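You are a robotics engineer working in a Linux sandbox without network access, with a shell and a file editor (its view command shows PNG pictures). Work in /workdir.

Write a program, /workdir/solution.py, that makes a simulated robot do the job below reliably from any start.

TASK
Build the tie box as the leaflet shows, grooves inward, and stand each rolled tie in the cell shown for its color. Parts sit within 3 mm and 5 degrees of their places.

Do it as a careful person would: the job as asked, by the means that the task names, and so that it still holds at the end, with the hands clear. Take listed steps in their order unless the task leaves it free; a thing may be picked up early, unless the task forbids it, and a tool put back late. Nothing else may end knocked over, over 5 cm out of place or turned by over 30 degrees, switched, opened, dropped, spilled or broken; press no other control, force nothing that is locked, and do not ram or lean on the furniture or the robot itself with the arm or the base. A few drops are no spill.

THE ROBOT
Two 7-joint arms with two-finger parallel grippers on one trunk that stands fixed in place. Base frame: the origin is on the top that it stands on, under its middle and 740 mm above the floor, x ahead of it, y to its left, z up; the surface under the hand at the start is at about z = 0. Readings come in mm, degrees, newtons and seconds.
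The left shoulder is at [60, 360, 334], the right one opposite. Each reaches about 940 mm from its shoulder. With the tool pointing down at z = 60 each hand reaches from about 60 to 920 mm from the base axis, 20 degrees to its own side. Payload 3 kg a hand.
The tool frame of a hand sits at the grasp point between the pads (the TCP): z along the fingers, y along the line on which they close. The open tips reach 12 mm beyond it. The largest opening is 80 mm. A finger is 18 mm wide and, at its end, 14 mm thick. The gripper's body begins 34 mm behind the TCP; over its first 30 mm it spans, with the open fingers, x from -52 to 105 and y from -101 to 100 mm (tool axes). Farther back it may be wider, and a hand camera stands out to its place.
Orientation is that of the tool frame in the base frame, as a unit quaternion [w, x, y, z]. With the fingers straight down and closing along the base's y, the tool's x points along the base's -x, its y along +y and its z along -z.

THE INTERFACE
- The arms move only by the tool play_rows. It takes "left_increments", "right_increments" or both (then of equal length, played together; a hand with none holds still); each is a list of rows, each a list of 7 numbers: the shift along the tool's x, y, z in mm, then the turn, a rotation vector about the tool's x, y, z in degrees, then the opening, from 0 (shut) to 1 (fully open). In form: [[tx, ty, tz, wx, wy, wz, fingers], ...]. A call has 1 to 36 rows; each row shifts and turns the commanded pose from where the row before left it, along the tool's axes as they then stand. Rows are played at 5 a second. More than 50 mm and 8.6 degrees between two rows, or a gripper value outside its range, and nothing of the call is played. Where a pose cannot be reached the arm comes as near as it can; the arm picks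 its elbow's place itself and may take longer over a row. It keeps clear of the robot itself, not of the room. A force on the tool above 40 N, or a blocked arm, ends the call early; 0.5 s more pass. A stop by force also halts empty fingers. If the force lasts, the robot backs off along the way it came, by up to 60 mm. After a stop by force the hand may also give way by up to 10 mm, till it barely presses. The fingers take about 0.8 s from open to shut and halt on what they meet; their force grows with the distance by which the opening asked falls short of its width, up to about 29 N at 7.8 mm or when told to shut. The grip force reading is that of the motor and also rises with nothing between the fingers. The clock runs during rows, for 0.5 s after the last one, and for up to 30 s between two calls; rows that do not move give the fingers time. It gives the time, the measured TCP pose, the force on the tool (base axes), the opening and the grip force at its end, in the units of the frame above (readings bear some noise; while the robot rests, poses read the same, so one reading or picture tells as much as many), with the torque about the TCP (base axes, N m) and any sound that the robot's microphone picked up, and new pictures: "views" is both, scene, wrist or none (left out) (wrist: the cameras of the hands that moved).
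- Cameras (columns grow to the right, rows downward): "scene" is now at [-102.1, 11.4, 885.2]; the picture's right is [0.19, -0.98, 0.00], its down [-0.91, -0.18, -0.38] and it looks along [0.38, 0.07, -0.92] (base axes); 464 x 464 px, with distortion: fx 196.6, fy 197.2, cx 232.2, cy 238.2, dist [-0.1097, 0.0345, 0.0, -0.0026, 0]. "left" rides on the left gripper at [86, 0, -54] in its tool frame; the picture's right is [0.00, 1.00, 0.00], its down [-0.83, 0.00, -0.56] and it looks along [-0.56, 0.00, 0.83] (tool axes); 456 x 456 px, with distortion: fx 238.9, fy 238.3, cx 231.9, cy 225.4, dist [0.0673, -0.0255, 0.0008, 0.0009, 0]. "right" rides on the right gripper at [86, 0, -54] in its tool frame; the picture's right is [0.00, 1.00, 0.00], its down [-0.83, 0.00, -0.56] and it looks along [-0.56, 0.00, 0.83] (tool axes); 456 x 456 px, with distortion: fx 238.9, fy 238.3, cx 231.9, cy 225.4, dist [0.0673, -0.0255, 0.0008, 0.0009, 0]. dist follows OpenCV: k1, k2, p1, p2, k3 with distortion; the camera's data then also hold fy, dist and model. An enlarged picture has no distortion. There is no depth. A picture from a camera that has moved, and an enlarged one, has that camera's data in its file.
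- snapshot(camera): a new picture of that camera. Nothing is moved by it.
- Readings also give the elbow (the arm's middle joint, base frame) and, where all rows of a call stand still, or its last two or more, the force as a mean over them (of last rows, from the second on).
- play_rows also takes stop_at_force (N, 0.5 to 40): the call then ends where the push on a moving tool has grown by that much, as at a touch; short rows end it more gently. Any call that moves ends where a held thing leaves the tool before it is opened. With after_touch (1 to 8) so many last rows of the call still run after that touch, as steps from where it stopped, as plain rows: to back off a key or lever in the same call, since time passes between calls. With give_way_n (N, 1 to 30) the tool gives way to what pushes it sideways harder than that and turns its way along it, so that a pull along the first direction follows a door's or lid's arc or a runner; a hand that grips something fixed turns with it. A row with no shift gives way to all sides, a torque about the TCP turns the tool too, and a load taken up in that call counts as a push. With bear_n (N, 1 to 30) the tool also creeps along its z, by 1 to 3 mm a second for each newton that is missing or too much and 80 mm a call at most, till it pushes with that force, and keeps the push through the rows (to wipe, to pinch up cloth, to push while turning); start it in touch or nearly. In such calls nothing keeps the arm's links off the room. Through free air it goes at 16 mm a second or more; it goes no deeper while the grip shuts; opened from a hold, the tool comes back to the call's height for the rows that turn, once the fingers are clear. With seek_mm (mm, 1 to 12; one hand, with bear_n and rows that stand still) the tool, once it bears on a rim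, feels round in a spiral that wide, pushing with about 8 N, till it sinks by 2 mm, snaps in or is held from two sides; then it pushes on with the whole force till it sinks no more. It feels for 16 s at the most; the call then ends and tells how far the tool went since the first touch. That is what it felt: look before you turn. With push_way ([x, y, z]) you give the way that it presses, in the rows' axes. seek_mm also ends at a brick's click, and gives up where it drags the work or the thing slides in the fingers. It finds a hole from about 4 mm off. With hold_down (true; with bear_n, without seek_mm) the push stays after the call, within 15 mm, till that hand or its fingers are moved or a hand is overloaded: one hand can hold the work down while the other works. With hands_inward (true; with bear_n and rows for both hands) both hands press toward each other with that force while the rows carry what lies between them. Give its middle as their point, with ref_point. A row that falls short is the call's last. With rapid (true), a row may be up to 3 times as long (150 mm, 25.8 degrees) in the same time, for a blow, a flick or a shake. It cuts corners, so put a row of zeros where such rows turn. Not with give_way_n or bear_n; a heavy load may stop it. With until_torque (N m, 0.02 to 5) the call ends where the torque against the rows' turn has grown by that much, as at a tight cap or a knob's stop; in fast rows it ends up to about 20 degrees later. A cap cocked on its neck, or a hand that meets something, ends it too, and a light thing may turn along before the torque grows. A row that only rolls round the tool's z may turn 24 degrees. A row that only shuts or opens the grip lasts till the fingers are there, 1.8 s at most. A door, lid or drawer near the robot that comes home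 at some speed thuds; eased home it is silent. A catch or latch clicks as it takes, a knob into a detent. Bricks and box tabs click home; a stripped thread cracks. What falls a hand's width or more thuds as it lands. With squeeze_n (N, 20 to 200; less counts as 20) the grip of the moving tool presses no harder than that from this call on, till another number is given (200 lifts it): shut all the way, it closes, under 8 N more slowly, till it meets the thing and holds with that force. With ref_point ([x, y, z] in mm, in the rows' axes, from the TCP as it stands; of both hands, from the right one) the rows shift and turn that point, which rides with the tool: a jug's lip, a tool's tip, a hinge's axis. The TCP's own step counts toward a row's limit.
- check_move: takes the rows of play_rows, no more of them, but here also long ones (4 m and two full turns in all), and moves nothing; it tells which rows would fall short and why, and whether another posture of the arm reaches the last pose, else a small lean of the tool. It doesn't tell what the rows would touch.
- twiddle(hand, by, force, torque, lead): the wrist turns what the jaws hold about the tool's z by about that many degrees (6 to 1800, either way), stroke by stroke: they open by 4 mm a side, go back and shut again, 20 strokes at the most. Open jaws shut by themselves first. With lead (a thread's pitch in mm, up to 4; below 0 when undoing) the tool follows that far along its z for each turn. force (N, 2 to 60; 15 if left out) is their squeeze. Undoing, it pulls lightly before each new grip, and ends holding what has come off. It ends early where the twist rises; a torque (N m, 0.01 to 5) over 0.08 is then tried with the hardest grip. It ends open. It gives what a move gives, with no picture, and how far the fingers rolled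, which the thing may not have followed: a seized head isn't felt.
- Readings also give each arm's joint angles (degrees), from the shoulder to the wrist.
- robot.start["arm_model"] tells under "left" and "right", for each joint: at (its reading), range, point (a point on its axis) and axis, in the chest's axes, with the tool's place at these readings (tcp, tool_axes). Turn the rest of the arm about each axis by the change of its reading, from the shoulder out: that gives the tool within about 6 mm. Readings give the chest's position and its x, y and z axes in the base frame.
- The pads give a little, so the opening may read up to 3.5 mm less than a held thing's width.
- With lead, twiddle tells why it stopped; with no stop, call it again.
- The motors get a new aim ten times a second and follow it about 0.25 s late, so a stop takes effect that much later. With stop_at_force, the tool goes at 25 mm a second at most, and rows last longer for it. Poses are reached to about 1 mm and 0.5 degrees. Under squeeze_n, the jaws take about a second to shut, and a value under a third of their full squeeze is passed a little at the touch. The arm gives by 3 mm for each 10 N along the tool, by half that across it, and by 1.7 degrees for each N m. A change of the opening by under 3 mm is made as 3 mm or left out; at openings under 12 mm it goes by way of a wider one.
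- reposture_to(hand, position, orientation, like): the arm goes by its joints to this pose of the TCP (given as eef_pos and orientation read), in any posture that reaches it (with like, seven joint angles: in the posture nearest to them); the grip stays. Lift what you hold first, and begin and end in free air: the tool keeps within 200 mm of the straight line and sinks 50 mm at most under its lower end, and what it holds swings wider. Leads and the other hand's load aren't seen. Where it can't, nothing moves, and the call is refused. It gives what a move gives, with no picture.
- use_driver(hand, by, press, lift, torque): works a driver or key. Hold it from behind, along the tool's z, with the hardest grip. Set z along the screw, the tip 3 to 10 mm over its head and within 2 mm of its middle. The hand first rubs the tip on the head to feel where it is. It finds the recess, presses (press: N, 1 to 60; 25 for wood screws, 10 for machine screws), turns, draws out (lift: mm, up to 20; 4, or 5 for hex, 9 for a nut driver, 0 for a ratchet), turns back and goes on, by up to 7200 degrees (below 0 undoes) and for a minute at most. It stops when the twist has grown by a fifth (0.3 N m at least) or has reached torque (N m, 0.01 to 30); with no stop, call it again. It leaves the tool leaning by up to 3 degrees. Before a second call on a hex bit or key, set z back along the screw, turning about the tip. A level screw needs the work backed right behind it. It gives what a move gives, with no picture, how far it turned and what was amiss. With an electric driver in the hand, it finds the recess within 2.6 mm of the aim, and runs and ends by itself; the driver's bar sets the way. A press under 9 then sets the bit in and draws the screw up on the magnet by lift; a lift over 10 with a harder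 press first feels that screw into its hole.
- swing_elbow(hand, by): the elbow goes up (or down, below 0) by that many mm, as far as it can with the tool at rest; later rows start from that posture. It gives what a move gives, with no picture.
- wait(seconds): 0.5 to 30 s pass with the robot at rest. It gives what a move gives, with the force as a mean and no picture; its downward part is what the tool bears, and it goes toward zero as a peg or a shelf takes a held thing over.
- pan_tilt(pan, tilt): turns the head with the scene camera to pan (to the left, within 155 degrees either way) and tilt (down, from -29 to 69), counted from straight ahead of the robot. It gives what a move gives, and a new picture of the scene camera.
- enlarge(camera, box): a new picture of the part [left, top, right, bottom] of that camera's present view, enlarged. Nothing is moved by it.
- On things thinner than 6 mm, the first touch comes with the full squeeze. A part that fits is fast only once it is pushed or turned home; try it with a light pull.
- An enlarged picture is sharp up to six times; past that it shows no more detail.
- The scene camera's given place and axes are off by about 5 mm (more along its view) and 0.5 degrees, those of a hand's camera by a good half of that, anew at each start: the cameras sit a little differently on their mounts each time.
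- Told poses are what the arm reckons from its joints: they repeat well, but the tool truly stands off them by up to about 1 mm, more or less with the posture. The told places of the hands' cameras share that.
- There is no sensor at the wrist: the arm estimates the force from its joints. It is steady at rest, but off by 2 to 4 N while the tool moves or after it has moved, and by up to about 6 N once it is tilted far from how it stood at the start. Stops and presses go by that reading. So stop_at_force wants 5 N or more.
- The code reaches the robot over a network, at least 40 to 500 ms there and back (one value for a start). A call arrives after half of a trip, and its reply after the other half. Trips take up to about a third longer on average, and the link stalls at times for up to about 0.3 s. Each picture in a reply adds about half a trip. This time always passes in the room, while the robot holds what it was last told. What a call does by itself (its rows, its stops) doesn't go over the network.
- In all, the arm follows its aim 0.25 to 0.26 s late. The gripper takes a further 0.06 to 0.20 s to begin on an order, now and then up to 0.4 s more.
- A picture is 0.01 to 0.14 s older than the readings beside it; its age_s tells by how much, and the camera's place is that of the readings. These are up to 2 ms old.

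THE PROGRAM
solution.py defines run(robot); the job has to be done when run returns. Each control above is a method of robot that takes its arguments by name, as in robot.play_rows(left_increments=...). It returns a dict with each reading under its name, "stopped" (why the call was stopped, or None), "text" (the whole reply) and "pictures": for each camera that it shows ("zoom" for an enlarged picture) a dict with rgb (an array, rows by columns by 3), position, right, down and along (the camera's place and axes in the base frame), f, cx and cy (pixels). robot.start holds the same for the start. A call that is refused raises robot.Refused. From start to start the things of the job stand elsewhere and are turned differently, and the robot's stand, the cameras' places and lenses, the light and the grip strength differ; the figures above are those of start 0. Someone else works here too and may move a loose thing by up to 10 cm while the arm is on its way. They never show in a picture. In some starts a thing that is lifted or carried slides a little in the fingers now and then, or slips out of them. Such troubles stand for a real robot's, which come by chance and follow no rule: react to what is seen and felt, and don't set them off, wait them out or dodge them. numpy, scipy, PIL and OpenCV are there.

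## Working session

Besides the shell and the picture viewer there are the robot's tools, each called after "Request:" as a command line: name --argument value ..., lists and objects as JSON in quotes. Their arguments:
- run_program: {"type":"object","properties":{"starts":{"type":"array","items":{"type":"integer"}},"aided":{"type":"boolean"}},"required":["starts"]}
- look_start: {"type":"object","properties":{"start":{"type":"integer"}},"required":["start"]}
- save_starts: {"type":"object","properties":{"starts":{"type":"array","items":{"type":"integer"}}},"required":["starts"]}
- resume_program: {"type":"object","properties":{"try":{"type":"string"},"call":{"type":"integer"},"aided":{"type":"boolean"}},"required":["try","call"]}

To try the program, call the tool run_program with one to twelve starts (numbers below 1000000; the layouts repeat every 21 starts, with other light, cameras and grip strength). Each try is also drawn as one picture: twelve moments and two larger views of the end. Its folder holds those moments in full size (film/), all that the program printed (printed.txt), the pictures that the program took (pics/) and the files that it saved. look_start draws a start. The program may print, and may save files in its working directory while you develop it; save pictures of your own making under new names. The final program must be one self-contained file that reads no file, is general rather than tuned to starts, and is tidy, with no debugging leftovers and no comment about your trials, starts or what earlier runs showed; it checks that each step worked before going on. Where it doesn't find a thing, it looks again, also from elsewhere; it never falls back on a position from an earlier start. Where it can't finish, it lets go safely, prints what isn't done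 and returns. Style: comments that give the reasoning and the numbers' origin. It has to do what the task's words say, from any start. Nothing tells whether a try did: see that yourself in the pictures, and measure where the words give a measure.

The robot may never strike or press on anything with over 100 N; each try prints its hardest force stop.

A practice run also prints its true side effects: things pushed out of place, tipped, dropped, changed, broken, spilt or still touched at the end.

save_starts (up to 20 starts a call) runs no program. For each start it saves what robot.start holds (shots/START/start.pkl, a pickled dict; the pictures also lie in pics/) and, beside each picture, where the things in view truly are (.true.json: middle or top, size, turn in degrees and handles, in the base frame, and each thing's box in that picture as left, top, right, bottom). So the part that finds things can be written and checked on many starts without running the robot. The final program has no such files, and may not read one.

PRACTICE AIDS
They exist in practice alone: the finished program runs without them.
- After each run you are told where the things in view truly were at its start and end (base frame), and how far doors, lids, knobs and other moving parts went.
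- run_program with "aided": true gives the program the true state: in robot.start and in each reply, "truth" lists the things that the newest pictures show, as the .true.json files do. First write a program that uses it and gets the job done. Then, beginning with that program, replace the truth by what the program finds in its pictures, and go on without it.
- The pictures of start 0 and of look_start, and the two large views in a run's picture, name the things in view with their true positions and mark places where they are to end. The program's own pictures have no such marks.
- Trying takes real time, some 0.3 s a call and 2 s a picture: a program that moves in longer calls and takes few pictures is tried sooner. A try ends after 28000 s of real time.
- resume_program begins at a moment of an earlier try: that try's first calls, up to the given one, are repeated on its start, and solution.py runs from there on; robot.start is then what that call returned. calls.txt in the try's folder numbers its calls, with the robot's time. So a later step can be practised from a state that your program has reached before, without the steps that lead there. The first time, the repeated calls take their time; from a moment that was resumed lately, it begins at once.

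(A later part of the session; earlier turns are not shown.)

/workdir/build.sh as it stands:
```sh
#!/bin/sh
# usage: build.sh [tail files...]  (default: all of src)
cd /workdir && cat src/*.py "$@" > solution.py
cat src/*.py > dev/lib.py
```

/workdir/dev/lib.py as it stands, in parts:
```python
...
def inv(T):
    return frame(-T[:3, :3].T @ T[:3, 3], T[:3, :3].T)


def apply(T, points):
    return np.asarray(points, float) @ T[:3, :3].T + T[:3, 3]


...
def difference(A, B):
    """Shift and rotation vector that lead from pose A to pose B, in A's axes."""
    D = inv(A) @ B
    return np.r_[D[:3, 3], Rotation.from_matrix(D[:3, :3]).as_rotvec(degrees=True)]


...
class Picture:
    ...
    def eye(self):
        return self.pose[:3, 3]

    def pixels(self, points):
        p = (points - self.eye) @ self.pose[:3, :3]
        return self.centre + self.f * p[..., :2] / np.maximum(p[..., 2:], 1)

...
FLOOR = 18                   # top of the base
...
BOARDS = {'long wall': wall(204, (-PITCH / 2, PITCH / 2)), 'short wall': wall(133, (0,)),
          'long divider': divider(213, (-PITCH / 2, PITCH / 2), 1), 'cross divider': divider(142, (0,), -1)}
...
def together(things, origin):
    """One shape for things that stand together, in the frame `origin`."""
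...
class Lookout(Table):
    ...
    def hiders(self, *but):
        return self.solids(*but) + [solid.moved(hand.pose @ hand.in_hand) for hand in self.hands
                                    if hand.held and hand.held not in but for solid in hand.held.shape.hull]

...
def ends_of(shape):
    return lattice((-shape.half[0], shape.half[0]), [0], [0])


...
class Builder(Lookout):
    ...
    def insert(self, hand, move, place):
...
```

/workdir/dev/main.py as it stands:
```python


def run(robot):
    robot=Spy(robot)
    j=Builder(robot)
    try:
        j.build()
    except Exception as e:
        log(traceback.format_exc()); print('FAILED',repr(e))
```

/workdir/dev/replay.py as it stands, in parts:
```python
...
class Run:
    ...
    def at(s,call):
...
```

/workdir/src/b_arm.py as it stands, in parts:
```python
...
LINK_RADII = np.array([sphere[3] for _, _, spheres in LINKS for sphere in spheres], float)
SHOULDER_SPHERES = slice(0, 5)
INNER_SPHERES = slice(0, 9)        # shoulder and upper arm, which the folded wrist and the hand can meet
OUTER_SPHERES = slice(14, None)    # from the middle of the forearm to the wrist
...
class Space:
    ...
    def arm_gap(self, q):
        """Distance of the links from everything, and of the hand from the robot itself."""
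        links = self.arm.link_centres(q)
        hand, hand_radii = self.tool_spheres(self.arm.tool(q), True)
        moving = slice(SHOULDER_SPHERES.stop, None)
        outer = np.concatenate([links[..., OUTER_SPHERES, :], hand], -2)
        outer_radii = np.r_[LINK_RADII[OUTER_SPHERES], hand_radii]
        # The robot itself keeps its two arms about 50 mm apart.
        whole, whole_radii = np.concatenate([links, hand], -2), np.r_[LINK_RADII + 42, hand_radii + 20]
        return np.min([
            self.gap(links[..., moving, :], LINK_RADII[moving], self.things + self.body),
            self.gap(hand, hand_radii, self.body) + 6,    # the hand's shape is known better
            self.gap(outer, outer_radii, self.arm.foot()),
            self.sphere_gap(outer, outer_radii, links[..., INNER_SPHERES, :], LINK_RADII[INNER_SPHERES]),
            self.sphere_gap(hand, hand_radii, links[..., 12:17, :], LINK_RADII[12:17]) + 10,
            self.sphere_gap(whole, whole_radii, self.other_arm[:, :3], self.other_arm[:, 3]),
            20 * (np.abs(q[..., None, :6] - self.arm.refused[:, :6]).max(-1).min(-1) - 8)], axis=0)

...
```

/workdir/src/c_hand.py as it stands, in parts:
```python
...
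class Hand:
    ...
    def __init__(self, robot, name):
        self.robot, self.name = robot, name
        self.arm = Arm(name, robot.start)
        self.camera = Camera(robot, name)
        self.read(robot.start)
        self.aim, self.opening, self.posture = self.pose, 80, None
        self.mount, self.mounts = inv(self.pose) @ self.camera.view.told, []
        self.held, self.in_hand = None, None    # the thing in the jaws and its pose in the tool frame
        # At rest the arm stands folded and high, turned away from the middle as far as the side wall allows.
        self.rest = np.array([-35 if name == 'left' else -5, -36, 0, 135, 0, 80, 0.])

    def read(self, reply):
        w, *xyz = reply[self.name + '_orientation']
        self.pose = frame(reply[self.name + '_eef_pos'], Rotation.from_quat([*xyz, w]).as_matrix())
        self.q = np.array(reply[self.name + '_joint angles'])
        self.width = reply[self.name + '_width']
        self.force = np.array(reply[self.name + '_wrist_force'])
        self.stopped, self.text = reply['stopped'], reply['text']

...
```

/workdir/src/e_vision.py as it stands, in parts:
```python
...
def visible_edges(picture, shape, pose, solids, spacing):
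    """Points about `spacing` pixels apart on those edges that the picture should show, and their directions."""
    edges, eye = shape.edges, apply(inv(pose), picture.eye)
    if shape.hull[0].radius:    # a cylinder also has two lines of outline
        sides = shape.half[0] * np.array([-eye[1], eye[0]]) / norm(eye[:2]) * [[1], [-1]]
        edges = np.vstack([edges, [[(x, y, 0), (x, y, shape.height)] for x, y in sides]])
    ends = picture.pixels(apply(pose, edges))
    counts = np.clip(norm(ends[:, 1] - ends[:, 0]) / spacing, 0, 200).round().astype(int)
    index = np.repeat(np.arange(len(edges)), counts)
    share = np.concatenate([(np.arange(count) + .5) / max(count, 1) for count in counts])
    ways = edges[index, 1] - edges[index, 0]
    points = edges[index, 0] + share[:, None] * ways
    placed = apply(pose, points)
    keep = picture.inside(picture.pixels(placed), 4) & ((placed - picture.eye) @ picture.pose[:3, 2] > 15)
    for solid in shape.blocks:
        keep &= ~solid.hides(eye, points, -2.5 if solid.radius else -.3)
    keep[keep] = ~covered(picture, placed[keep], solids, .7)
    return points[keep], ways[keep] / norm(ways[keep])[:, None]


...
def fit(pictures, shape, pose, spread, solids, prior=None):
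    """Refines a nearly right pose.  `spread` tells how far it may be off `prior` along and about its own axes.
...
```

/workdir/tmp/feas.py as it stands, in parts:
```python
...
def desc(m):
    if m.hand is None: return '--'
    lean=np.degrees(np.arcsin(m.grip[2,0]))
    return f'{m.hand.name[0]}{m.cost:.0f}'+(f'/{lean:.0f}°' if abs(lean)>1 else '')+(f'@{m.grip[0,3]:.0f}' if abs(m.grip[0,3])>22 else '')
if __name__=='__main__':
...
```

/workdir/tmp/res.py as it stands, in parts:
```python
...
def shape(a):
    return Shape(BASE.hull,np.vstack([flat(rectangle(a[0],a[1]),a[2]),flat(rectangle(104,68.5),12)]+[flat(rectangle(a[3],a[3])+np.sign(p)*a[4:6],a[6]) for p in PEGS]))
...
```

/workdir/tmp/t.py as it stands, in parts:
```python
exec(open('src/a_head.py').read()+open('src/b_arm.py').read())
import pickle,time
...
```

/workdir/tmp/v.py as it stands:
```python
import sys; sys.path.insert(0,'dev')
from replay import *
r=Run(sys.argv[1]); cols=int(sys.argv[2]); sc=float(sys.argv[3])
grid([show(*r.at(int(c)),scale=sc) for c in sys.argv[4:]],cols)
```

```bash
cd /workdir && grep -E "^posture|mean" runs/016_start9/log.txt
```

```text
posture left [ 46.  -8.   2. 162.  15.  33.  40.]
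direct   mean [0.08 0.11 0.13 0.21 0.21] std [0.32 0.26 0.34 0.24 0.24]  peck mean [-0.15 -0.03 -0.03 -0.45 -0.26] std [0.28 0.33 0.33 0.38 0.34]
updown   mean [-0.42 -0.09  0.14 -0.26 -0.06] std [0.4  0.43 0.26 0.33 0.2 ]  peck mean [-0.09 -0.18  0.01  0.13  0.18] std [0.4  0.33 0.19 0.31 0.24]
updown1  mean [-1.25 -0.39 -0.2  -0.15  0.13] std [0.26 0.46 0.32 0.16 0.21]  peck mean [-0.26 -0.01 -0.01 -0.06  0.04] std [0.14 0.19 0.18 0.31 0.31]
detour   mean [-1.28 -0.4  -0.14  0.47  0.48] std [0.4  0.18 0.18 0.44 0.29]  peck mean [-0.2  -0.13 -0.16 -0.25 -0.11] std [0.39 0.29 0.2  0.41 0.41]
side     mean [-0.8  -0.43 -0.34  0.67  1.24] std [0.54 0.35 0.27 0.19 0.19]  peck mean [ 0.07 -0.08 -0.08 -0.44 -0.44] std [0.39 0.15 0.2  0.32 0.36]
dither   mean [-0.02 -0.6  -0.77  0.7   0.66] std [0.33 0.41 0.33 0.37 0.45]  peck mean [-0.15 -0.09 -0.09 -0.19 -0.19] std [0.14 0.12 0.12 0.7  0.59]
posture left [ 62.  15.  -9. 131.  33.  56.  34.]
direct   mean [-0.06  0.07  0.09  0.09  0.1 ] std [0.36 0.52 0.37 0.29 0.29]  peck mean [ 0.06 -0.15 -0.2   0.01  0.  ] std [0.25 0.35 0.34 0.36 0.35]
updown   mean [ 0.51  0.04  0.47 -0.14 -0.07] std [0.22 0.49 0.29 0.24 0.24]  peck mean [-0.    0.11 -0.08  0.08  0.04] std [0.26 0.14 0.18 0.45 0.46]
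updown1  mean [0.91 0.29 0.56 0.01 0.05] std [0.23 0.2  0.16 0.26 0.26]  peck mean [-0.23  0.11 -0.03  0.41  0.37] std [0.16 0.21 0.17 0.2  0.19]
detour   mean [ 0.31  1.12  0.96 -0.56 -0.32] std [0.21 0.41 0.1  0.33 0.3 ]  peck mean [ 0.03 -0.15 -0.15 -0.04 -0.04] std [0.21 0.18 0.18 0.3  0.3 ]
side     mean [ 0.77  1.11  1.48 -0.65 -0.63] std [0.36 0.35 0.37 0.15 0.16]  peck mean [-0.18 -0.25 -0.09 -0.07 -0.06] std [0.17 0.27 0.29 0.21 0.24]
dither   mean [ 1.29  0.96  0.95 -1.16 -1.  ] std [0.47 0.37 0.36 0.41 0.3 ]  peck mean [ 0.16 -0.08  0.02 -0.11 -0.11] std [0.28 0.14 0.11 0.36 0.36]
posture right [ 56.  23.  -3. 117. -14.  56. -31.]
direct   mean [ 0.05  0.03 -0.   -0.22 -0.22] std [0.4  0.54 0.39 0.18 0.19]  peck mean [-0.03 -0.12 -0.14  0.28  0.28] std [0.46 0.17 0.18 0.27 0.27]
updown   mean [ 0.19  0.    0.12 -0.27 -0.27] std [0.35 0.38 0.37 0.33 0.33]  peck mean [ 0.07  0.01  0.04 -0.49 -0.5 ] std [0.27 0.18 0.17 0.37 0.37]
updown1  mean [ 0.63  0.11  0.24 -0.62 -0.62] std [0.22 0.33 0.16 0.18 0.18]  peck mean [-0.1  -0.08 -0.05 -0.33 -0.33] std [0.29 0.09 0.09 0.26 0.27]
detour   mean [ 0.65 -0.19  0.15 -0.76 -0.68] std [0.28 0.41 0.2  0.37 0.2 ]  peck mean [-0.01  0.1   0.03 -0.05 -0.08] std [0.27 0.23 0.15 0.32 0.3 ]
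side     mean [ 1.18 -0.04  0.05 -0.86 -0.57] std [0.29 0.36 0.25 0.29 0.25]  peck mean [-0.02 -0.05  0.02 -0.07 -0.14] std [0.12 0.31 0.3  0.34 0.28]
dither   mean [ 2.11 -0.42 -0.32 -1.03 -1.04] std [0.58 0.53 0.32 0.32 0.4 ]  peck mean [-0.13 -0.    0.06 -0.18 -0.11] std [0.26 0.34 0.3  0.27 0.29]
posture right [ 68.  -4.   1. 160.   0.  24. -26.]
direct   mean [-0.1  -0.35  0.08  0.24  0.24] std [0.3  0.5  0.3  0.31 0.31]  peck mean [ 0.1   0.1   0.1   0.07 -0.18] std [0.3  0.24 0.24 0.54 0.48]
updown   mean [ 0.27 -0.07  0.13 -0.2  -0.53] std [0.15 0.38 0.29 0.28 0.25]  peck mean [ 0.01 -0.02 -0.02 -0.09 -0.05] std [0.1  0.25 0.25 0.37 0.34]
updown1  mean [ 0.39 -0.21  0.01 -0.7  -0.96] std [0.18 0.41 0.24 0.37 0.32]  peck mean [0.02 0.05 0.05 0.17 0.18] std [0.1  0.13 0.13 0.39 0.35]
detour   mean [ 0.15 -0.02  0.07 -1.21 -1.01] std [0.29 0.4  0.27 0.38 0.21]  peck mean [ 0.09 -0.05 -0.05  0.65  0.49] std [0.09 0.2  0.2  0.35 0.32]
side     mean [ 0.83 -0.38  0.13 -1.13 -0.72] std [0.25 0.44 0.2  0.37 0.22]  peck mean [-0.16  0.12  0.09 -0.03 -0.03] std [0.14 0.19 0.14 0.32 0.32]
dither   mean [ 1.68 -0.03 -0.33 -0.83 -0.86] std [0.4  0.48 0.4  0.52 0.34]  peck mean [ 0.03  0.13  0.13 -0.27 -0.41] std [0.17 0.09 0.09 0.34 0.34]
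```

```bash
cd /workdir && python - <<'EOF'
import re
p='src/b_arm.py'; s=open(p).read()
s=s.replace("""SHOULDER_SPHERES = slice(0, 5)
""","""# The robot stops its arms short of each other; by these spheres it keeps 27 mm, and 48 mm beside the forearm.
BERTHS = np.array([15] * 15 + [36] * 3 + [15] * 5)
SHOULDER_SPHERES = slice(0, 5)
""")
s=s.replace("""        # The robot itself keeps its two arms about 50 mm apart.
        whole, whole_radii = np.concatenate([links, hand], -2), np.r_[LINK_RADII + 42, hand_radii + 20]
""","""        whole, whole_radii = np.concatenate([links, hand], -2), np.r_[LINK_RADII + BERTHS, hand_radii + 10]
""")
open(p,'w').write(s)
p='src/c_hand.py'; s=open(p).read()
s=s.replace("""        # At rest the arm stands folded and high, turned away from the middle as far as the side wall allows.
        self.rest = np.array([-35 if name == 'left' else -5, -36, 0, 135, 0, 80, 0.])
""","""        # At rest the arm stands folded and high.  The left one turns well aside; a wall keeps the right one from that.
        self.rest = np.array([-110, -20, 0, 125, 0, 80, 0.] if name == 'left' else [-5, -36, 0, 135, 0, 80, 0.])
""")
open(p,'w').write(s)
EOF
./build.sh dev/log.py dev/main.py; sed -i "s|    return f'{m.hand.name\[0\]}{m.cost:.0f}'+|    return f'{m.hand.name[0]}{m.cost:.0f}'+('!%d'%m.pick[0][0] if abs(m.pick[0][0])>115 else '')+('!!%d'%m.place[0][0] if abs(m.place[0][0])>115 else '')+|" tmp/feas.py
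export OMP_NUM_THREADS=1; (timeout 560 python tmp/feas.py 0 1 2 3 4 5 6 7 8 9 > tmp/f1.txt 2>&1 &  timeout 560 python tmp/feas.py 10 11 12 13 14 15 16 17 18 19 > tmp/f2.txt 2>&1; wait); cat tmp/f1.txt tmp/f2.txt
```

```text
[array([-87.43, 765.23, 425.68]), array([ 423.49, -391.89,  454.22])]
0 cp:r1,r37/-10°,r0,r2 lw:l93/30°,l88/20° sw:l173,l61/10° ld:l55/30° cd:r65/20°@-27,l54/30°@27 gg:r20 pp:r13 ww:r15 rr:r15 bb:l67/30° yy:r25/20° 44s
1 cp:r12/10°,r3,l28/-10°,l0 lw:l85/10°@30,l101/30° sw:l96,l175/10°@22 ld:l75/30° cd:r83@-27,r99/30°@29 gg:r14 pp:l20/10° ww:l67/30° rr:r15 bb:l32/30° yy:r20/10° 35s
2 cp:r68/20°,r30,l1,r0 lw:l66/20°,l104/10°@30 sw:l121!-118/30°@22,l71/20° ld:l74/30° cd:l170/10°@27,l102/30°@-29 gg:l36/30° pp:r16/10° ww:r15 rr:l79/30° bb:l48/30° yy:r23/20° 42s
3 cp:r7,r0,r33/20°,l55 lw:l107/30°,l73/30° sw:l80/30°@-22,l137/10° ld:l67/30° cd:l78/30°@-29,l80/30°@-27 gg:r24/20° pp:r13 ww:r15 rr:r51/30° bb:r30/-10° yy:r15 40s
4 cp:r11,r2,l1,r22/20° lw:l100/30°,l66/20° sw:l101/10°,l57/30°@-22 ld:l53/30° cd:l50/30°@-27,l61/30°@27 gg:l33/30° pp:l24/10° ww:r15 rr:r21/10° bb:r22/10° yy:r15 42s
5 cp:l1,r2,l38/20° lw:r26,l59 sw:l28,r26 ld:l19 cd:l39,r37 gg:r30/30° pp:l46/20° rr:r35/30° bb:r25/20° yy:l80/40° 23s
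6 cp:r1,l2,r29/20°,r10 lw:l103/30°,l64/20° sw:l80/20°,l138/30°@22 ld:l55/30° cd:l76/30°@-27,l74/30°@29 gg:l42/30° pp:r13 ww:r14 rr:r32/30° bb:r32/-10° yy:l53/30° 39s
7 cp:r5,r1,l42/30°,-- lw:l174/50°,l104/20° sw:l199!-120,l77/30°@-22 ld:l106/40° cd:l106/30°@-29,l95/30°@29 gg:l58/40° pp:l71/30° ww:r19/10° rr:r95/-18° bb:r35/-10° yy:r15 52s
8 cp:r1,r1,r45/10°,l52/30° lw:l52/10°,l98/-10°@-30 sw:l107/30°@34,l42/10° ld:l45/30° cd:r47,l45/30°@-27 gg:l71/-18° pp:l32/30° ww:r16 rr:r17 bb:r23/20° yy:r15 39s
9 cp:l1,l6,l1 lw:r75@30,l89/30° sw:r47,r28 ld:r18 cd:r37,r37 gg:r17 pp:l30/10° ww:r16 rr:r15 bb:l15 yy:l32/30° 29s
10 cp:r1,r65/-10°,r10,l1 lw:l113,l61/10° sw:l44/10°,l106 ld:l70/30° cd:l73/30°@29,l61/30°@27 gg:r32/30° pp:l32/20° ww:r15 rr:l79/30° bb:r23/10° yy:r30/20° 47s
11 cp:r1,r4,r7 lw:l66/20°,l105/30° sw:l147/40°@34,l63/20° ld:l51/30° cd:r92/30°@-27,l73/30°@-29 gg:l68/50° pp:r17/10° ww:r15 rr:r15 bb:l37/20° yy:l20/10° 39s
12 cp:l1,r1,r46/30°,l20/10° lw:l95!-122/-10°@30,l61/20°@30 sw:r86/20°,l75/20° ld:l50/30° cd:r62@-27,r77/30°@-27 gg:l72/30° pp:l28/20° ww:l15 rr:r19/10° bb:r23/20° yy:r20/10° 38s
13 cp:l38/20°,l7,l35/-10°,r24/20° lw:l82/10°@30,l72/30° sw:r101/20°,l95 ld:l70/30° cd:r46@-27,r71@-27 gg:r30/30° pp:l65/30° ww:l14 rr:r15 bb:r15/10° yy:l25/20° 35s
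14 cp:l69/30°,r27/-10°,l60/20°,l0 lw:l92/30°,l63/20° sw:l178,l73/10° ld:l50/30° cd:l101/40°@27,l84/30°@29 gg:l41/30° pp:l25/20° ww:r15 rr:r24/20° bb:l76/30° yy:r18 38s
15 cp:r6,r0,l9,r86/-18° lw:l104/30°,l61/20°@30 sw:l102,l126!-129/30°@22 ld:l76/30° cd:l154/-10°@-27,l143/40°@29 gg:r16 pp:r15/10° ww:r19/10° rr:r22 bb:r13 yy:r31/30° 43s
16 cp:r0,r9,l52/30°,-- lw:--,l108/10°@-30 sw:l90/30°@-22,l194/30°@-34 ld:l128!-116@-62 cd:l102/30°@29,l126/30°@-29 gg:r18 pp:r98/-18° ww:r169/-18° rr:r15 bb:r27 yy:l71/40° 50s
17 cp:l0,r47,l8,r3 lw:l78/30°,l46 sw:l77/20°,l109!-117/20° ld:l44/30° cd:r62@-27,l75/30°@-27 gg:l83/50° pp:r13 ww:l15 rr:l40/30° bb:r13 yy:r20/10° 30s
18 cp:l9/10°,r17/20°,r0,l51!!127/-10° lw:l107/30°,l47/10° sw:l110/10°,l82/20° ld:l61/30° cd:l125@-27,l121/40°@-27 gg:r16 pp:r25/-10° ww:l30/20° rr:r23/20° bb:r14 yy:r15 38s
19 cp:l82/-18°,l54/30°,r33/30°,r1 lw:l96/30°,l43/10° sw:l52/30°@-22,l97/20° ld:l47/30° cd:l45/30°@-27,l45/30°@-27 gg:r15 pp:l17/10° ww:r24/20° rr:r20/10° bb:r37/-10° yy:r15 35s
```

```bash
cd /workdir && python - <<'EOF'
p='src/e_vision.py'; s=open(p).read()
old=s[s.index("    if shape.hull[0].radius:    # a cylinder also"):s.index("    ends = picture.pixels(apply(pose, edges))")]
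new="""    body = shape.hull[0]
    if body.radius:    # a cylinder also has two lines of outline
        x, y, _ = apply(inv(body.pose), eye)
        side = body.radius * np.array([-y, x, 0]) / np.hypot(x, y)
        edges = np.vstack([edges, apply(body.pose, [[way * side + (0, 0, z) for z in (-body.half[2], body.half[2])] for way in (-1, 1)])])
"""
s=s.replace(old,new)
open(p,'w').write(s)
EOF
./build.sh dev/log.py dev/main.py
cat > tmp/load.py <<'EOF'
import sys; sys.path.insert(0,'dev')
from replay import *
r=Run(sys.argv[1]); anchor=None; prev=None
for c in sorted(r.st):
    d=r.st[c]
    held=[h[3] for h in d['hands'] if h[3]]
    if not held or d['hand'] is None: anchor=None; continue
    if held[0] not in BOARDS or not int(sys.argv[2])<=c<=int(sys.argv[3]): continue
    j,h,p=r.at(c); t=h.held
    if anchor is None: anchor=h.in_hand; prev={}; print(t.name,anchor[:3,3])
    t.pose=h.pose@anchor; shape=together([t],h.pose); out=[]
    for sg in .05,.3,3:
        pose,share,L=fit([p],shape,h.pose@prev.get(sg,np.eye(4)),(sg,.3,sg,.1,3,.1),j.hiders(t),h.pose)
        prev[sg]=inv(h.pose)@pose; v=difference(h.pose,pose)
        e=apply(inv(j.base.pose)@pose@anchor,ends_of(t.shape))[:,2]-FLOOR
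        out.append('%.2f x%5.2f z%5.2f p%5.2f [%5.1f %5.1f]'%(share,v[0],v[2],v[4],*e))
    print(c,' | '.join(out))
EOF
python tmp/load.py 014_start9 170 420
```

```text
long wall [-35.7    0.    29.72]
183 0.82 x-0.01 z-0.00 p-0.23 [ 71.5  73.0] | 0.84 x-0.16 z-0.02 p 0.05 [ 71.9  72.4] | 0.83 x-1.43 z 1.85 p 2.17 [ 72.8  65.8]
185 0.81 x-0.00 z 0.00 p-0.22 [ 67.7  70.9] | 0.81 x-0.17 z-0.03 p 0.11 [ 68.2  70.1] | 0.84 x-1.33 z 1.66 p 2.07 [ 69.1  64.1]
197 0.83 x-0.01 z-0.00 p-0.06 [ 63.4  66.0] | 0.81 x-0.18 z-0.05 p 0.24 [ 63.8  65.3] | 0.82 x-1.19 z 1.51 p 1.96 [ 64.6  59.9]
200 0.79 x-0.01 z-0.00 p-0.10 [ 68.6  67.6] | 0.80 x-0.16 z-0.04 p 0.17 [ 68.9  67.0] | 0.79 x-1.18 z 1.50 p 1.99 [ 69.9  61.5]
206 0.70 x-0.01 z-0.00 p-0.09 [ 65.6  64.7] | 0.71 x-0.14 z-0.02 p 0.23 [ 66.0  64.0] | 0.71 x-1.22 z 1.61 p 2.03 [ 66.8  58.4]
208 0.77 x-0.01 z-0.00 p-0.08 [ 61.2  65.5] | 0.78 x-0.17 z-0.04 p 0.23 [ 61.6  64.8] | 0.77 x-1.48 z 1.83 p 2.46 [ 62.7  58.0]
210 0.80 x-0.00 z 0.00 p-0.04 [ 55.9  60.0] | 0.78 x-0.12 z 0.01 p 0.19 [ 56.2  59.5] | 0.79 x-1.19 z 2.14 p 1.91 [ 56.4  53.5]
212 0.72 x-0.01 z-0.00 p-2.54 [ 37.7  58.9] | 0.73 x-0.18 z-0.02 p-2.26 [ 38.1  58.3] | 0.75 x-2.36 z 2.55 p-0.54 [ 37.2  51.3]
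215 0.65 x-0.01 z-0.00 p-4.15 [ 37.7  52.4] | 0.72 x-0.32 z-0.09 p-3.63 [ 38.4  51.2] | 0.71 x-2.43 z 2.68 p-0.47 [ 39.6  41.1]
218 0.71 x-0.00 z 0.00 p-4.26 [ 29.0  42.2] | 0.71 x-0.25 z-0.02 p-3.84 [ 29.5  41.2] | 0.72 x-2.78 z 3.41 p-0.01 [ 30.9  29.0]
220 0.80 x-0.00 z 0.00 p-4.11 [ 16.4  30.7] | 0.85 x-0.28 z-0.07 p-3.63 [ 17.1  29.6] | 0.82 x-2.41 z 2.84 p-0.47 [ 18.1  19.4]
222 0.85 x-0.00 z 0.00 p-3.25 [  5.1  16.1] | 0.85 x-0.20 z-0.03 p-2.71 [  5.8  14.9] | 0.93 x-2.77 z 2.84 p-0.69 [  5.1   6.9]
224 0.87 x-0.00 z-0.00 p-2.32 [  1.4   5.7] | 0.88 x-0.13 z-0.02 p-2.20 [  1.6   5.4] | 0.91 x-2.39 z 2.26 p-0.63 [  0.8  -0.9]
long wall [-23.79   0.    38.39]
249 0.90 x 0.01 z 0.00 p-2.20 [ 76.4  68.3] | 0.92 x 0.61 z 0.17 p-2.08 [ 76.1  68.5] | 0.92 x 0.57 z 1.18 p-1.68 [ 74.3  68.1]
251 0.93 x 0.03 z 0.00 p-1.71 [ 63.7  70.0] | 0.91 x 0.66 z 0.15 p-2.07 [ 64.5  69.5] | 0.90 x 0.59 z 1.42 p-1.49 [ 62.1  69.1]
253 0.84 x 0.01 z-0.00 p-1.48 [ 56.7  63.8] | 0.83 x 0.62 z 0.05 p-1.78 [ 57.5  63.4] | 0.83 x 0.77 z 0.00 p-2.47 [ 58.9  62.5]
256 0.81 x-0.02 z-0.01 p-0.30 [ 52.3  71.5] | 0.84 x 0.59 z 0.02 p-1.67 [ 55.2  69.5] | 0.87 x 1.06 z-2.35 p-3.94 [ 62.2  68.4]
264 0.79 x 0.03 z 0.01 p 0.85 [ 42.7  65.9] | 0.81 x 0.30 z-0.06 p 0.76 [ 43.0  65.9] | 0.86 x 0.98 z-2.13 p-3.52 [ 53.8  61.5]
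266 0.81 x 0.03 z 0.01 p 1.16 [ 43.5  67.7] | 0.87 x 0.26 z 0.03 p 1.15 [ 43.5  67.7] | 0.82 x 0.97 z-2.18 p-3.49 [ 55.2  62.9]
268 0.81 x 0.03 z 0.00 p 0.77 [ 39.5  62.4] | 0.87 x 0.28 z-0.04 p 0.93 [ 39.3  62.8] | 0.87 x 0.41 z-0.60 p-0.14 [ 41.9  61.7]
271 0.84 x 0.02 z 0.00 p 0.65 [ 51.6  63.9] | 0.91 x 0.25 z-0.02 p 0.73 [ 51.5  64.1] | 0.89 x 0.33 z-0.34 p 0.24 [ 52.8  63.7]
275 0.84 x 0.03 z 0.00 p 0.81 [ 44.2  57.2] | 0.88 x 0.27 z-0.02 p 0.87 [ 44.2  57.4] | 0.89 x 0.33 z-0.28 p 0.48 [ 45.3  57.0]
277 0.86 x 0.02 z 0.00 p 0.74 [ 37.0  39.8] | 0.90 x 0.28 z-0.06 p 0.76 [ 37.1  40.0] | 0.90 x 0.37 z-0.52 p 0.06 [ 39.0  39.4]
279 0.91 x 0.03 z 0.00 p 1.57 [ 23.5  29.3] | 0.93 x 0.25 z 0.00 p 1.34 [ 24.1  29.0] | 0.93 x 0.29 z-0.11 p 1.17 [ 24.5  28.9]
281 0.89 x 0.03 z 0.00 p 1.42 [ 14.0  15.6] | 0.95 x 0.27 z-0.04 p 1.21 [ 14.5  15.3] | 0.96 x 0.33 z-0.29 p 0.78 [ 15.7  14.9]
283 0.93 x 0.01 z-0.00 p 1.47 [  1.3   4.6] | 0.94 x 0.21 z-0.00 p 1.39 [  1.5   4.5] | 0.93 x 1.09 z-0.85 p 0.72 [  3.9   4.5]
285 0.94 x 0.01 z-0.00 p 1.92 [ -3.3   2.7] | 0.93 x 0.20 z 0.00 p 1.90 [ -3.2   2.7] | 0.90 x 1.34 z-1.15 p 0.84 [  0.3   2.4]
288 0.96 x 0.01 z-0.00 p 2.15 [ -3.1   2.2] | 0.96 x 0.21 z 0.00 p 2.07 [ -2.9   2.2] | 0.94 x 1.15 z-0.90 p 1.33 [ -0.3   2.1]
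291 0.94 x 0.01 z-0.00 p 3.02 [ -3.0   2.5] | 0.96 x 0.20 z-0.00 p 2.96 [ -2.8   2.4] | 0.94 x 1.41 z-1.20 p 1.91 [  0.7   2.2]
294 0.93 x 0.00 z-0.00 p 4.03 [ -2.6   2.0] | 0.93 x 0.22 z-0.08 p 3.86 [ -2.1   1.8] | 0.93 x 1.91 z-1.77 p 2.49 [  2.6   1.7]
297 0.93 x 0.01 z-0.00 p 4.30 [ -3.6   2.2] | 0.94 x 0.22 z-0.05 p 4.20 [ -3.4   2.2] | 0.96 x 1.71 z-1.56 p 2.86 [  1.1   1.8]
300 0.97 x 0.01 z-0.00 p 4.58 [ -3.8   2.3] | 0.96 x 0.21 z-0.06 p 4.48 [ -3.5   2.3] | 0.95 x 1.72 z-1.76 p 2.94 [  1.6   1.8]
303 0.93 x 0.01 z-0.00 p 4.86 [ -3.9   2.3] | 0.94 x 0.18 z-0.10 p 4.78 [ -3.6   2.3] | 0.94 x 1.81 z-1.93 p 3.15 [  1.8   1.9]
short wall [ 3.2  -0.   47.45]
327 0.97 x-0.00 z-0.00 p-0.11 [ 71.2  72.0] | 0.96 x-0.00 z-0.04 p-0.13 [ 71.2  72.0] | 0.95 x 0.10 z-0.26 p-0.39 [ 71.1  72.5]
329 0.93 x-0.01 z-0.01 p-0.15 [ 70.6  61.0] | 0.93 x-0.05 z-0.09 p-0.07 [ 70.8  61.0] | 0.95 x 0.19 z-0.57 p-0.70 [ 70.4  62.0]
334 0.94 x-0.01 z-0.01 p-0.10 [ 65.7  56.2] | 0.95 x-0.07 z-0.07 p-0.00 [ 65.8  56.1] | 0.95 x 0.04 z-0.46 p-0.30 [ 65.8  56.8]
336 0.96 x-0.01 z-0.01 p-0.11 [ 62.2  56.5] | 0.96 x-0.06 z-0.05 p-0.04 [ 62.3  56.5] | 0.96 x 0.01 z-0.21 p-0.23 [ 62.2  56.8]
344 0.94 x-0.01 z-0.01 p-0.19 [ 57.0  51.6] | 0.94 x-0.08 z-0.08 p-0.05 [ 57.3  51.5] | 0.94 x-0.00 z-0.41 p-0.26 [ 57.3  52.0]
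346 0.94 x-0.02 z-0.01 p-0.34 [ 42.5  42.7] | 0.95 x-0.16 z-0.02 p-0.06 [ 42.9  42.4] | 0.95 x-0.35 z 0.34 p 0.51 [ 43.3  41.6]
348 0.94 x-0.01 z-0.01 p-0.02 [ 30.7  31.3] | 0.95 x-0.10 z 0.01 p 0.13 [ 30.8  31.1] | 0.93 x-0.35 z 0.46 p 0.80 [ 31.3  30.1]
350 0.94 x 0.00 z 0.00 p 0.77 [ 18.7  18.7] | 0.95 x 0.01 z 0.06 p 0.74 [ 18.6  18.7] | 0.95 x-0.08 z 0.32 p 1.07 [ 18.8  18.2]
352 0.94 x 0.01 z 0.00 p 0.72 [  6.8   8.3] | 0.93 x 0.17 z 0.07 p 0.80 [  6.9   8.2] | 0.92 x 0.55 z-0.12 p 0.83 [  7.3   8.5]
354 0.98 x 0.01 z-0.00 p 1.55 [  1.8  -0.8] | 0.98 x 0.21 z-0.10 p 1.46 [  1.8  -0.5] | 0.96 x 1.42 z-1.24 p 0.26 [  1.5   1.9]
357 0.96 x 0.01 z-0.00 p 1.73 [  2.0  -0.8] | 0.97 x 0.20 z-0.12 p 1.54 [  1.9  -0.5] | 0.97 x 1.43 z-1.24 p 0.34 [  1.5   1.9]
360 0.96 x 0.01 z-0.00 p 1.88 [  2.5  -0.4] | 0.97 x 0.26 z-0.06 p 1.70 [  2.4  -0.1] | 0.96 x 1.48 z-1.18 p 0.57 [  2.2   2.3]
363 0.97 x 0.01 z-0.00 p 1.57 [  2.1  -1.1] | 0.97 x 0.18 z-0.09 p 1.53 [  2.1  -0.9] | 0.98 x 1.27 z-1.09 p 0.35 [  1.7   1.4]
short wall [-22.81  -0.    41.17]
382 0.75 x-0.00 z 0.01 p 0.91 [ 70.7  72.7] | 0.75 x 0.01 z 0.18 p 0.76 [ 70.7  72.4] | 0.77 x-0.02 z 0.50 p 0.42 [ 70.9  71.9]
384 0.73 x-0.00 z 0.01 p 0.22 [ 60.7  70.2] | 0.79 x 0.00 z 0.34 p 0.46 [ 60.0  70.1] | 0.89 x 0.27 z 1.05 p-0.78 [ 61.2  68.4]
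396 0.74 x 0.00 z 0.01 p-0.18 [ 60.5  68.2] | 0.78 x 0.12 z 0.36 p 0.20 [ 59.6  68.1] | 0.87 x 0.56 z 0.90 p-0.66 [ 60.4  66.9]
398 0.75 x 0.00 z 0.01 p 0.68 [ 61.0  65.0] | 0.76 x 0.02 z 0.25 p 0.79 [ 60.6  64.8] | 0.88 x 1.19 z 0.59 p-0.21 [ 61.8  63.7]
406 0.75 x-0.00 z-0.00 p-0.10 [ 56.9  59.2] | 0.77 x 0.08 z 0.30 p 0.42 [ 55.8  59.3] | 0.90 x 0.47 z 0.85 p-0.85 [ 57.2  57.8]
408 0.70 x 0.00 z 0.00 p 1.22 [ 42.6  48.4] | 0.72 x 0.06 z 0.18 p 0.91 [ 42.9  48.0] | 0.80 x 0.38 z 0.98 p-0.83 [ 44.8  45.9]
410 0.68 x 0.00 z 0.01 p 0.25 [ 32.9  36.5] | 0.69 x 0.06 z 0.29 p 0.59 [ 32.1  36.5] | 0.84 x 0.16 z 1.09 p-0.90 [ 33.6  34.5]
412 0.70 x 0.00 z 0.01 p 1.30 [ 20.4  25.9] | 0.69 x 0.02 z 0.31 p 0.64 [ 21.1  25.1] | 0.81 x 0.23 z 1.05 p-0.87 [ 22.7  23.2]
415 0.59 x-0.00 z 0.01 p 1.11 [ 13.4  16.4] | 0.65 x-0.01 z 0.28 p 0.32 [ 14.4  15.5] | 0.79 x 0.10 z 1.32 p-1.52 [ 16.2  13.1]
417 0.81 x-0.00 z 0.00 p 2.68 [ -2.2   3.6] | 0.83 x-0.02 z 0.07 p 2.61 [ -2.1   3.5] | 0.90 x-2.87 z 1.83 p 0.38 [ -0.4  -0.0]
```

```bash
cd /workdir && sed -n '441,456p;575,603p' runs/014_start9/log.txt | cut -c1-200; python tmp/v.py 014_start9 2 1.6 281 300 350 360
```

```text
LOWER 3.7 [ 1.16 -0.41  3.52  1.16 -0.41  4.61] [-1.9 -1.   0.3] False
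#284 t384 rows l 1 [279.6  99.1  59.7] F [-0.8  0.9  2.3] w 9.0 stopped in row 1 (left hand): the force on the tool changed by as much stopped in row 1 (left hand): the force on the tool changed by as
#285 pic left [0, 0, 456, 456]
  load 0.90 516 [ 0.37  0.03  0.19 -0.   -0.24 -0.02] off pads [ 0.   -0.09  0.    0.02  0.   -0.09]
  box 0.73 940 [-0.34 -0.04  0.14  0.03  0.08 -0.01] z -0.27 tilt 0.10
LOWER -1.5 [ 1.    0.08 -0.2   0.99  0.01  2.27] [-0.8  0.9  2.3] True
#286 t385 rows l 1 [279.4 100.   62.6] F [ 0.3 -0.7 -1.2] w 9.0 
#287 t387 rows l 1 [280.2  99.7  59.7] F [-1.3  1.1  6.1] w 9.0 stopped in row 1 (left hand): the force on the tool changed by as much stopped in row 1 (left hand): the force on the tool changed by as
#288 pic left [0, 0, 456, 456]
  load 0.95 552 [ 0.2  -0.05 -0.49  0.01 -0.54  0.02] off pads [ 0.   -0.14  0.    0.02 -0.   -0.06]
  box 0.65 712 [ 0.48 -0.19  0.03 -0.05 -0.1  -0.01] z -0.23 tilt 0.07
LOWER -1.5 [ 0.52 -0.51 -1.08  0.49 -0.42  2.48] [-1.3  1.1  6.1] True
#289 t388 rows l 1 [278.3  99.6  63.4] F [ 0.5 -0.3 -1. ] w 9.0 
#290 t390 rows l 1 [279.1  99.6  59.8] F [ 0.4 -0.5  1.7] w 9.0 stopped in row 1 (left hand): the force on the tool changed by as much stopped in row 1 (left hand): the force on the tool changed by as
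#291 pic left [0, 0, 456, 456]
  load 0.93 528 [ 0.77  0.03 -0.14 -0.   -0.86 -0.01] off pads [ 0.   -0.12  0.    0.02 -0.   -0.07]
LOWER 7.1 [0.69 1.39 7.38 0.69 1.1  8.72] [ 2.5 -1.   2.2] False
#353 t470 rows r 1 [407.   55.8  61.1] F [ 0.6 -2.6  2.6] w 9.0 stopped in row 1 (right hand): the force on the tool changed by as muc stopped in row 1 (right hand): the force on the tool changed by a
#354 pic right [0, 0, 456, 456]
  load 0.96 616 [-0.06  0.03  1.15 -0.   -0.54 -0.04] off pads [-0.   -0.4   0.    0.04  0.    0.07]
  box 0.76 1540 [-0.32 -0.01 -0.13  0.07  0.04 -0.02] z -0.73 tilt 0.08
LOWER -1.5 [0.74 1.28 1.7  0.74 1.06 2.2 ] [ 0.6 -2.6  2.6] True
#355 t472 rows r 1 [406.6  55.   62.8] F [ 3.1 -1.5 -0.7] w 9.0 
#356 t473 rows r 1 [406.6  55.4  61.3] F [ 0.9 -2.1  1. ] w 9.0 stopped in row 1 (right hand): the force on the tool changed by as muc stopped in row 1 (right hand): the force on the tool changed by a
#357 pic right [0, 0, 456, 456]
  load 0.96 612 [-0.04 -0.01  0.01  0.    0.07  0.  ] off pads [-0.   -0.41  0.    0.04  0.    0.07]
  box 0.74 1492 [ 0.09  0.02 -0.19 -0.06 -0.03 -0.04] z -0.92 tilt 0.03
LOWER -1.5 [0.22 1.26 1.51 0.21 1.3  2.25] [ 0.9 -2.1  1. ] True
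#358 t475 rows r 1 [406.5  55.6  62.8] F [ 2.8 -3.3 -1.1] w 9.0 
#359 t476 rows r 1 [406.5  56.2  61.3] F [ 1.1 -2.5  0.8] w 9.0 stopped in row 1 (right hand): the force on the tool changed by as muc stopped in row 1 (right hand): the force on the tool changed by a
#360 pic right [0, 0, 456, 456]
  load 0.96 616 [-0.25  0.    0.12  0.    0.17  0.01] off pads [-0.   -0.41  0.    0.04 -0.    0.08]
  box 0.73 1480 [-0.33 -0.01  0.3   0.04  0.    0.05] z -0.62 tilt 0.06
LOWER -1.5 [0.69 1.26 1.85 0.69 1.16 2.2 ] [ 1.1 -2.5  0.8] True
#361 t478 rows r 1 [405.4  55.4  63.1] F [ 4.  -0.3 -1.2] w 9.0 
#362 t479 rows r 1 [405.8  55.5  61.1] F [ 2.  -1.1 -0.1] w 9.0 stopped in row 1 (right hand): the force on the tool changed by as muc stopped in row 1 (right hand): the force on the tool changed by a
#363 pic right [0, 0, 456, 456]
  load 0.98 628 [ 0.32 -0.   -0.23 -0.   -0.21 -0.  ] off pads [-0.   -0.41  0.    0.04  0.    0.07]
  box 0.73 1456 [-1.25 -0.1  -0.11 -0.03  0.01  0.27] z -0.73 tilt 0.03
LOWER -1.5 [0.02 1.   1.71 0.02 1.25 1.78] [ 2.  -1.1 -0.1] True
#364 t481 rows r 2 [404.9  55.6  61. ] F [ 0.9 -1.4 -0.1] w 15.0 
#365 t483 rows r 4 [403.9  55.4 132.9] F [-0.2 -1.7  0.5] w 15.0 
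#366 pic right [0, 0, 456, 456]
  box 0.74 2568 [-0.56  0.22  0.59 -0.13 -0.07  0.11] z -0.14 tilt 0.14
  seat short wall 0.99 412 [ 0.17 -0.31 -0.02 -0.01  0.03  0.08]
```

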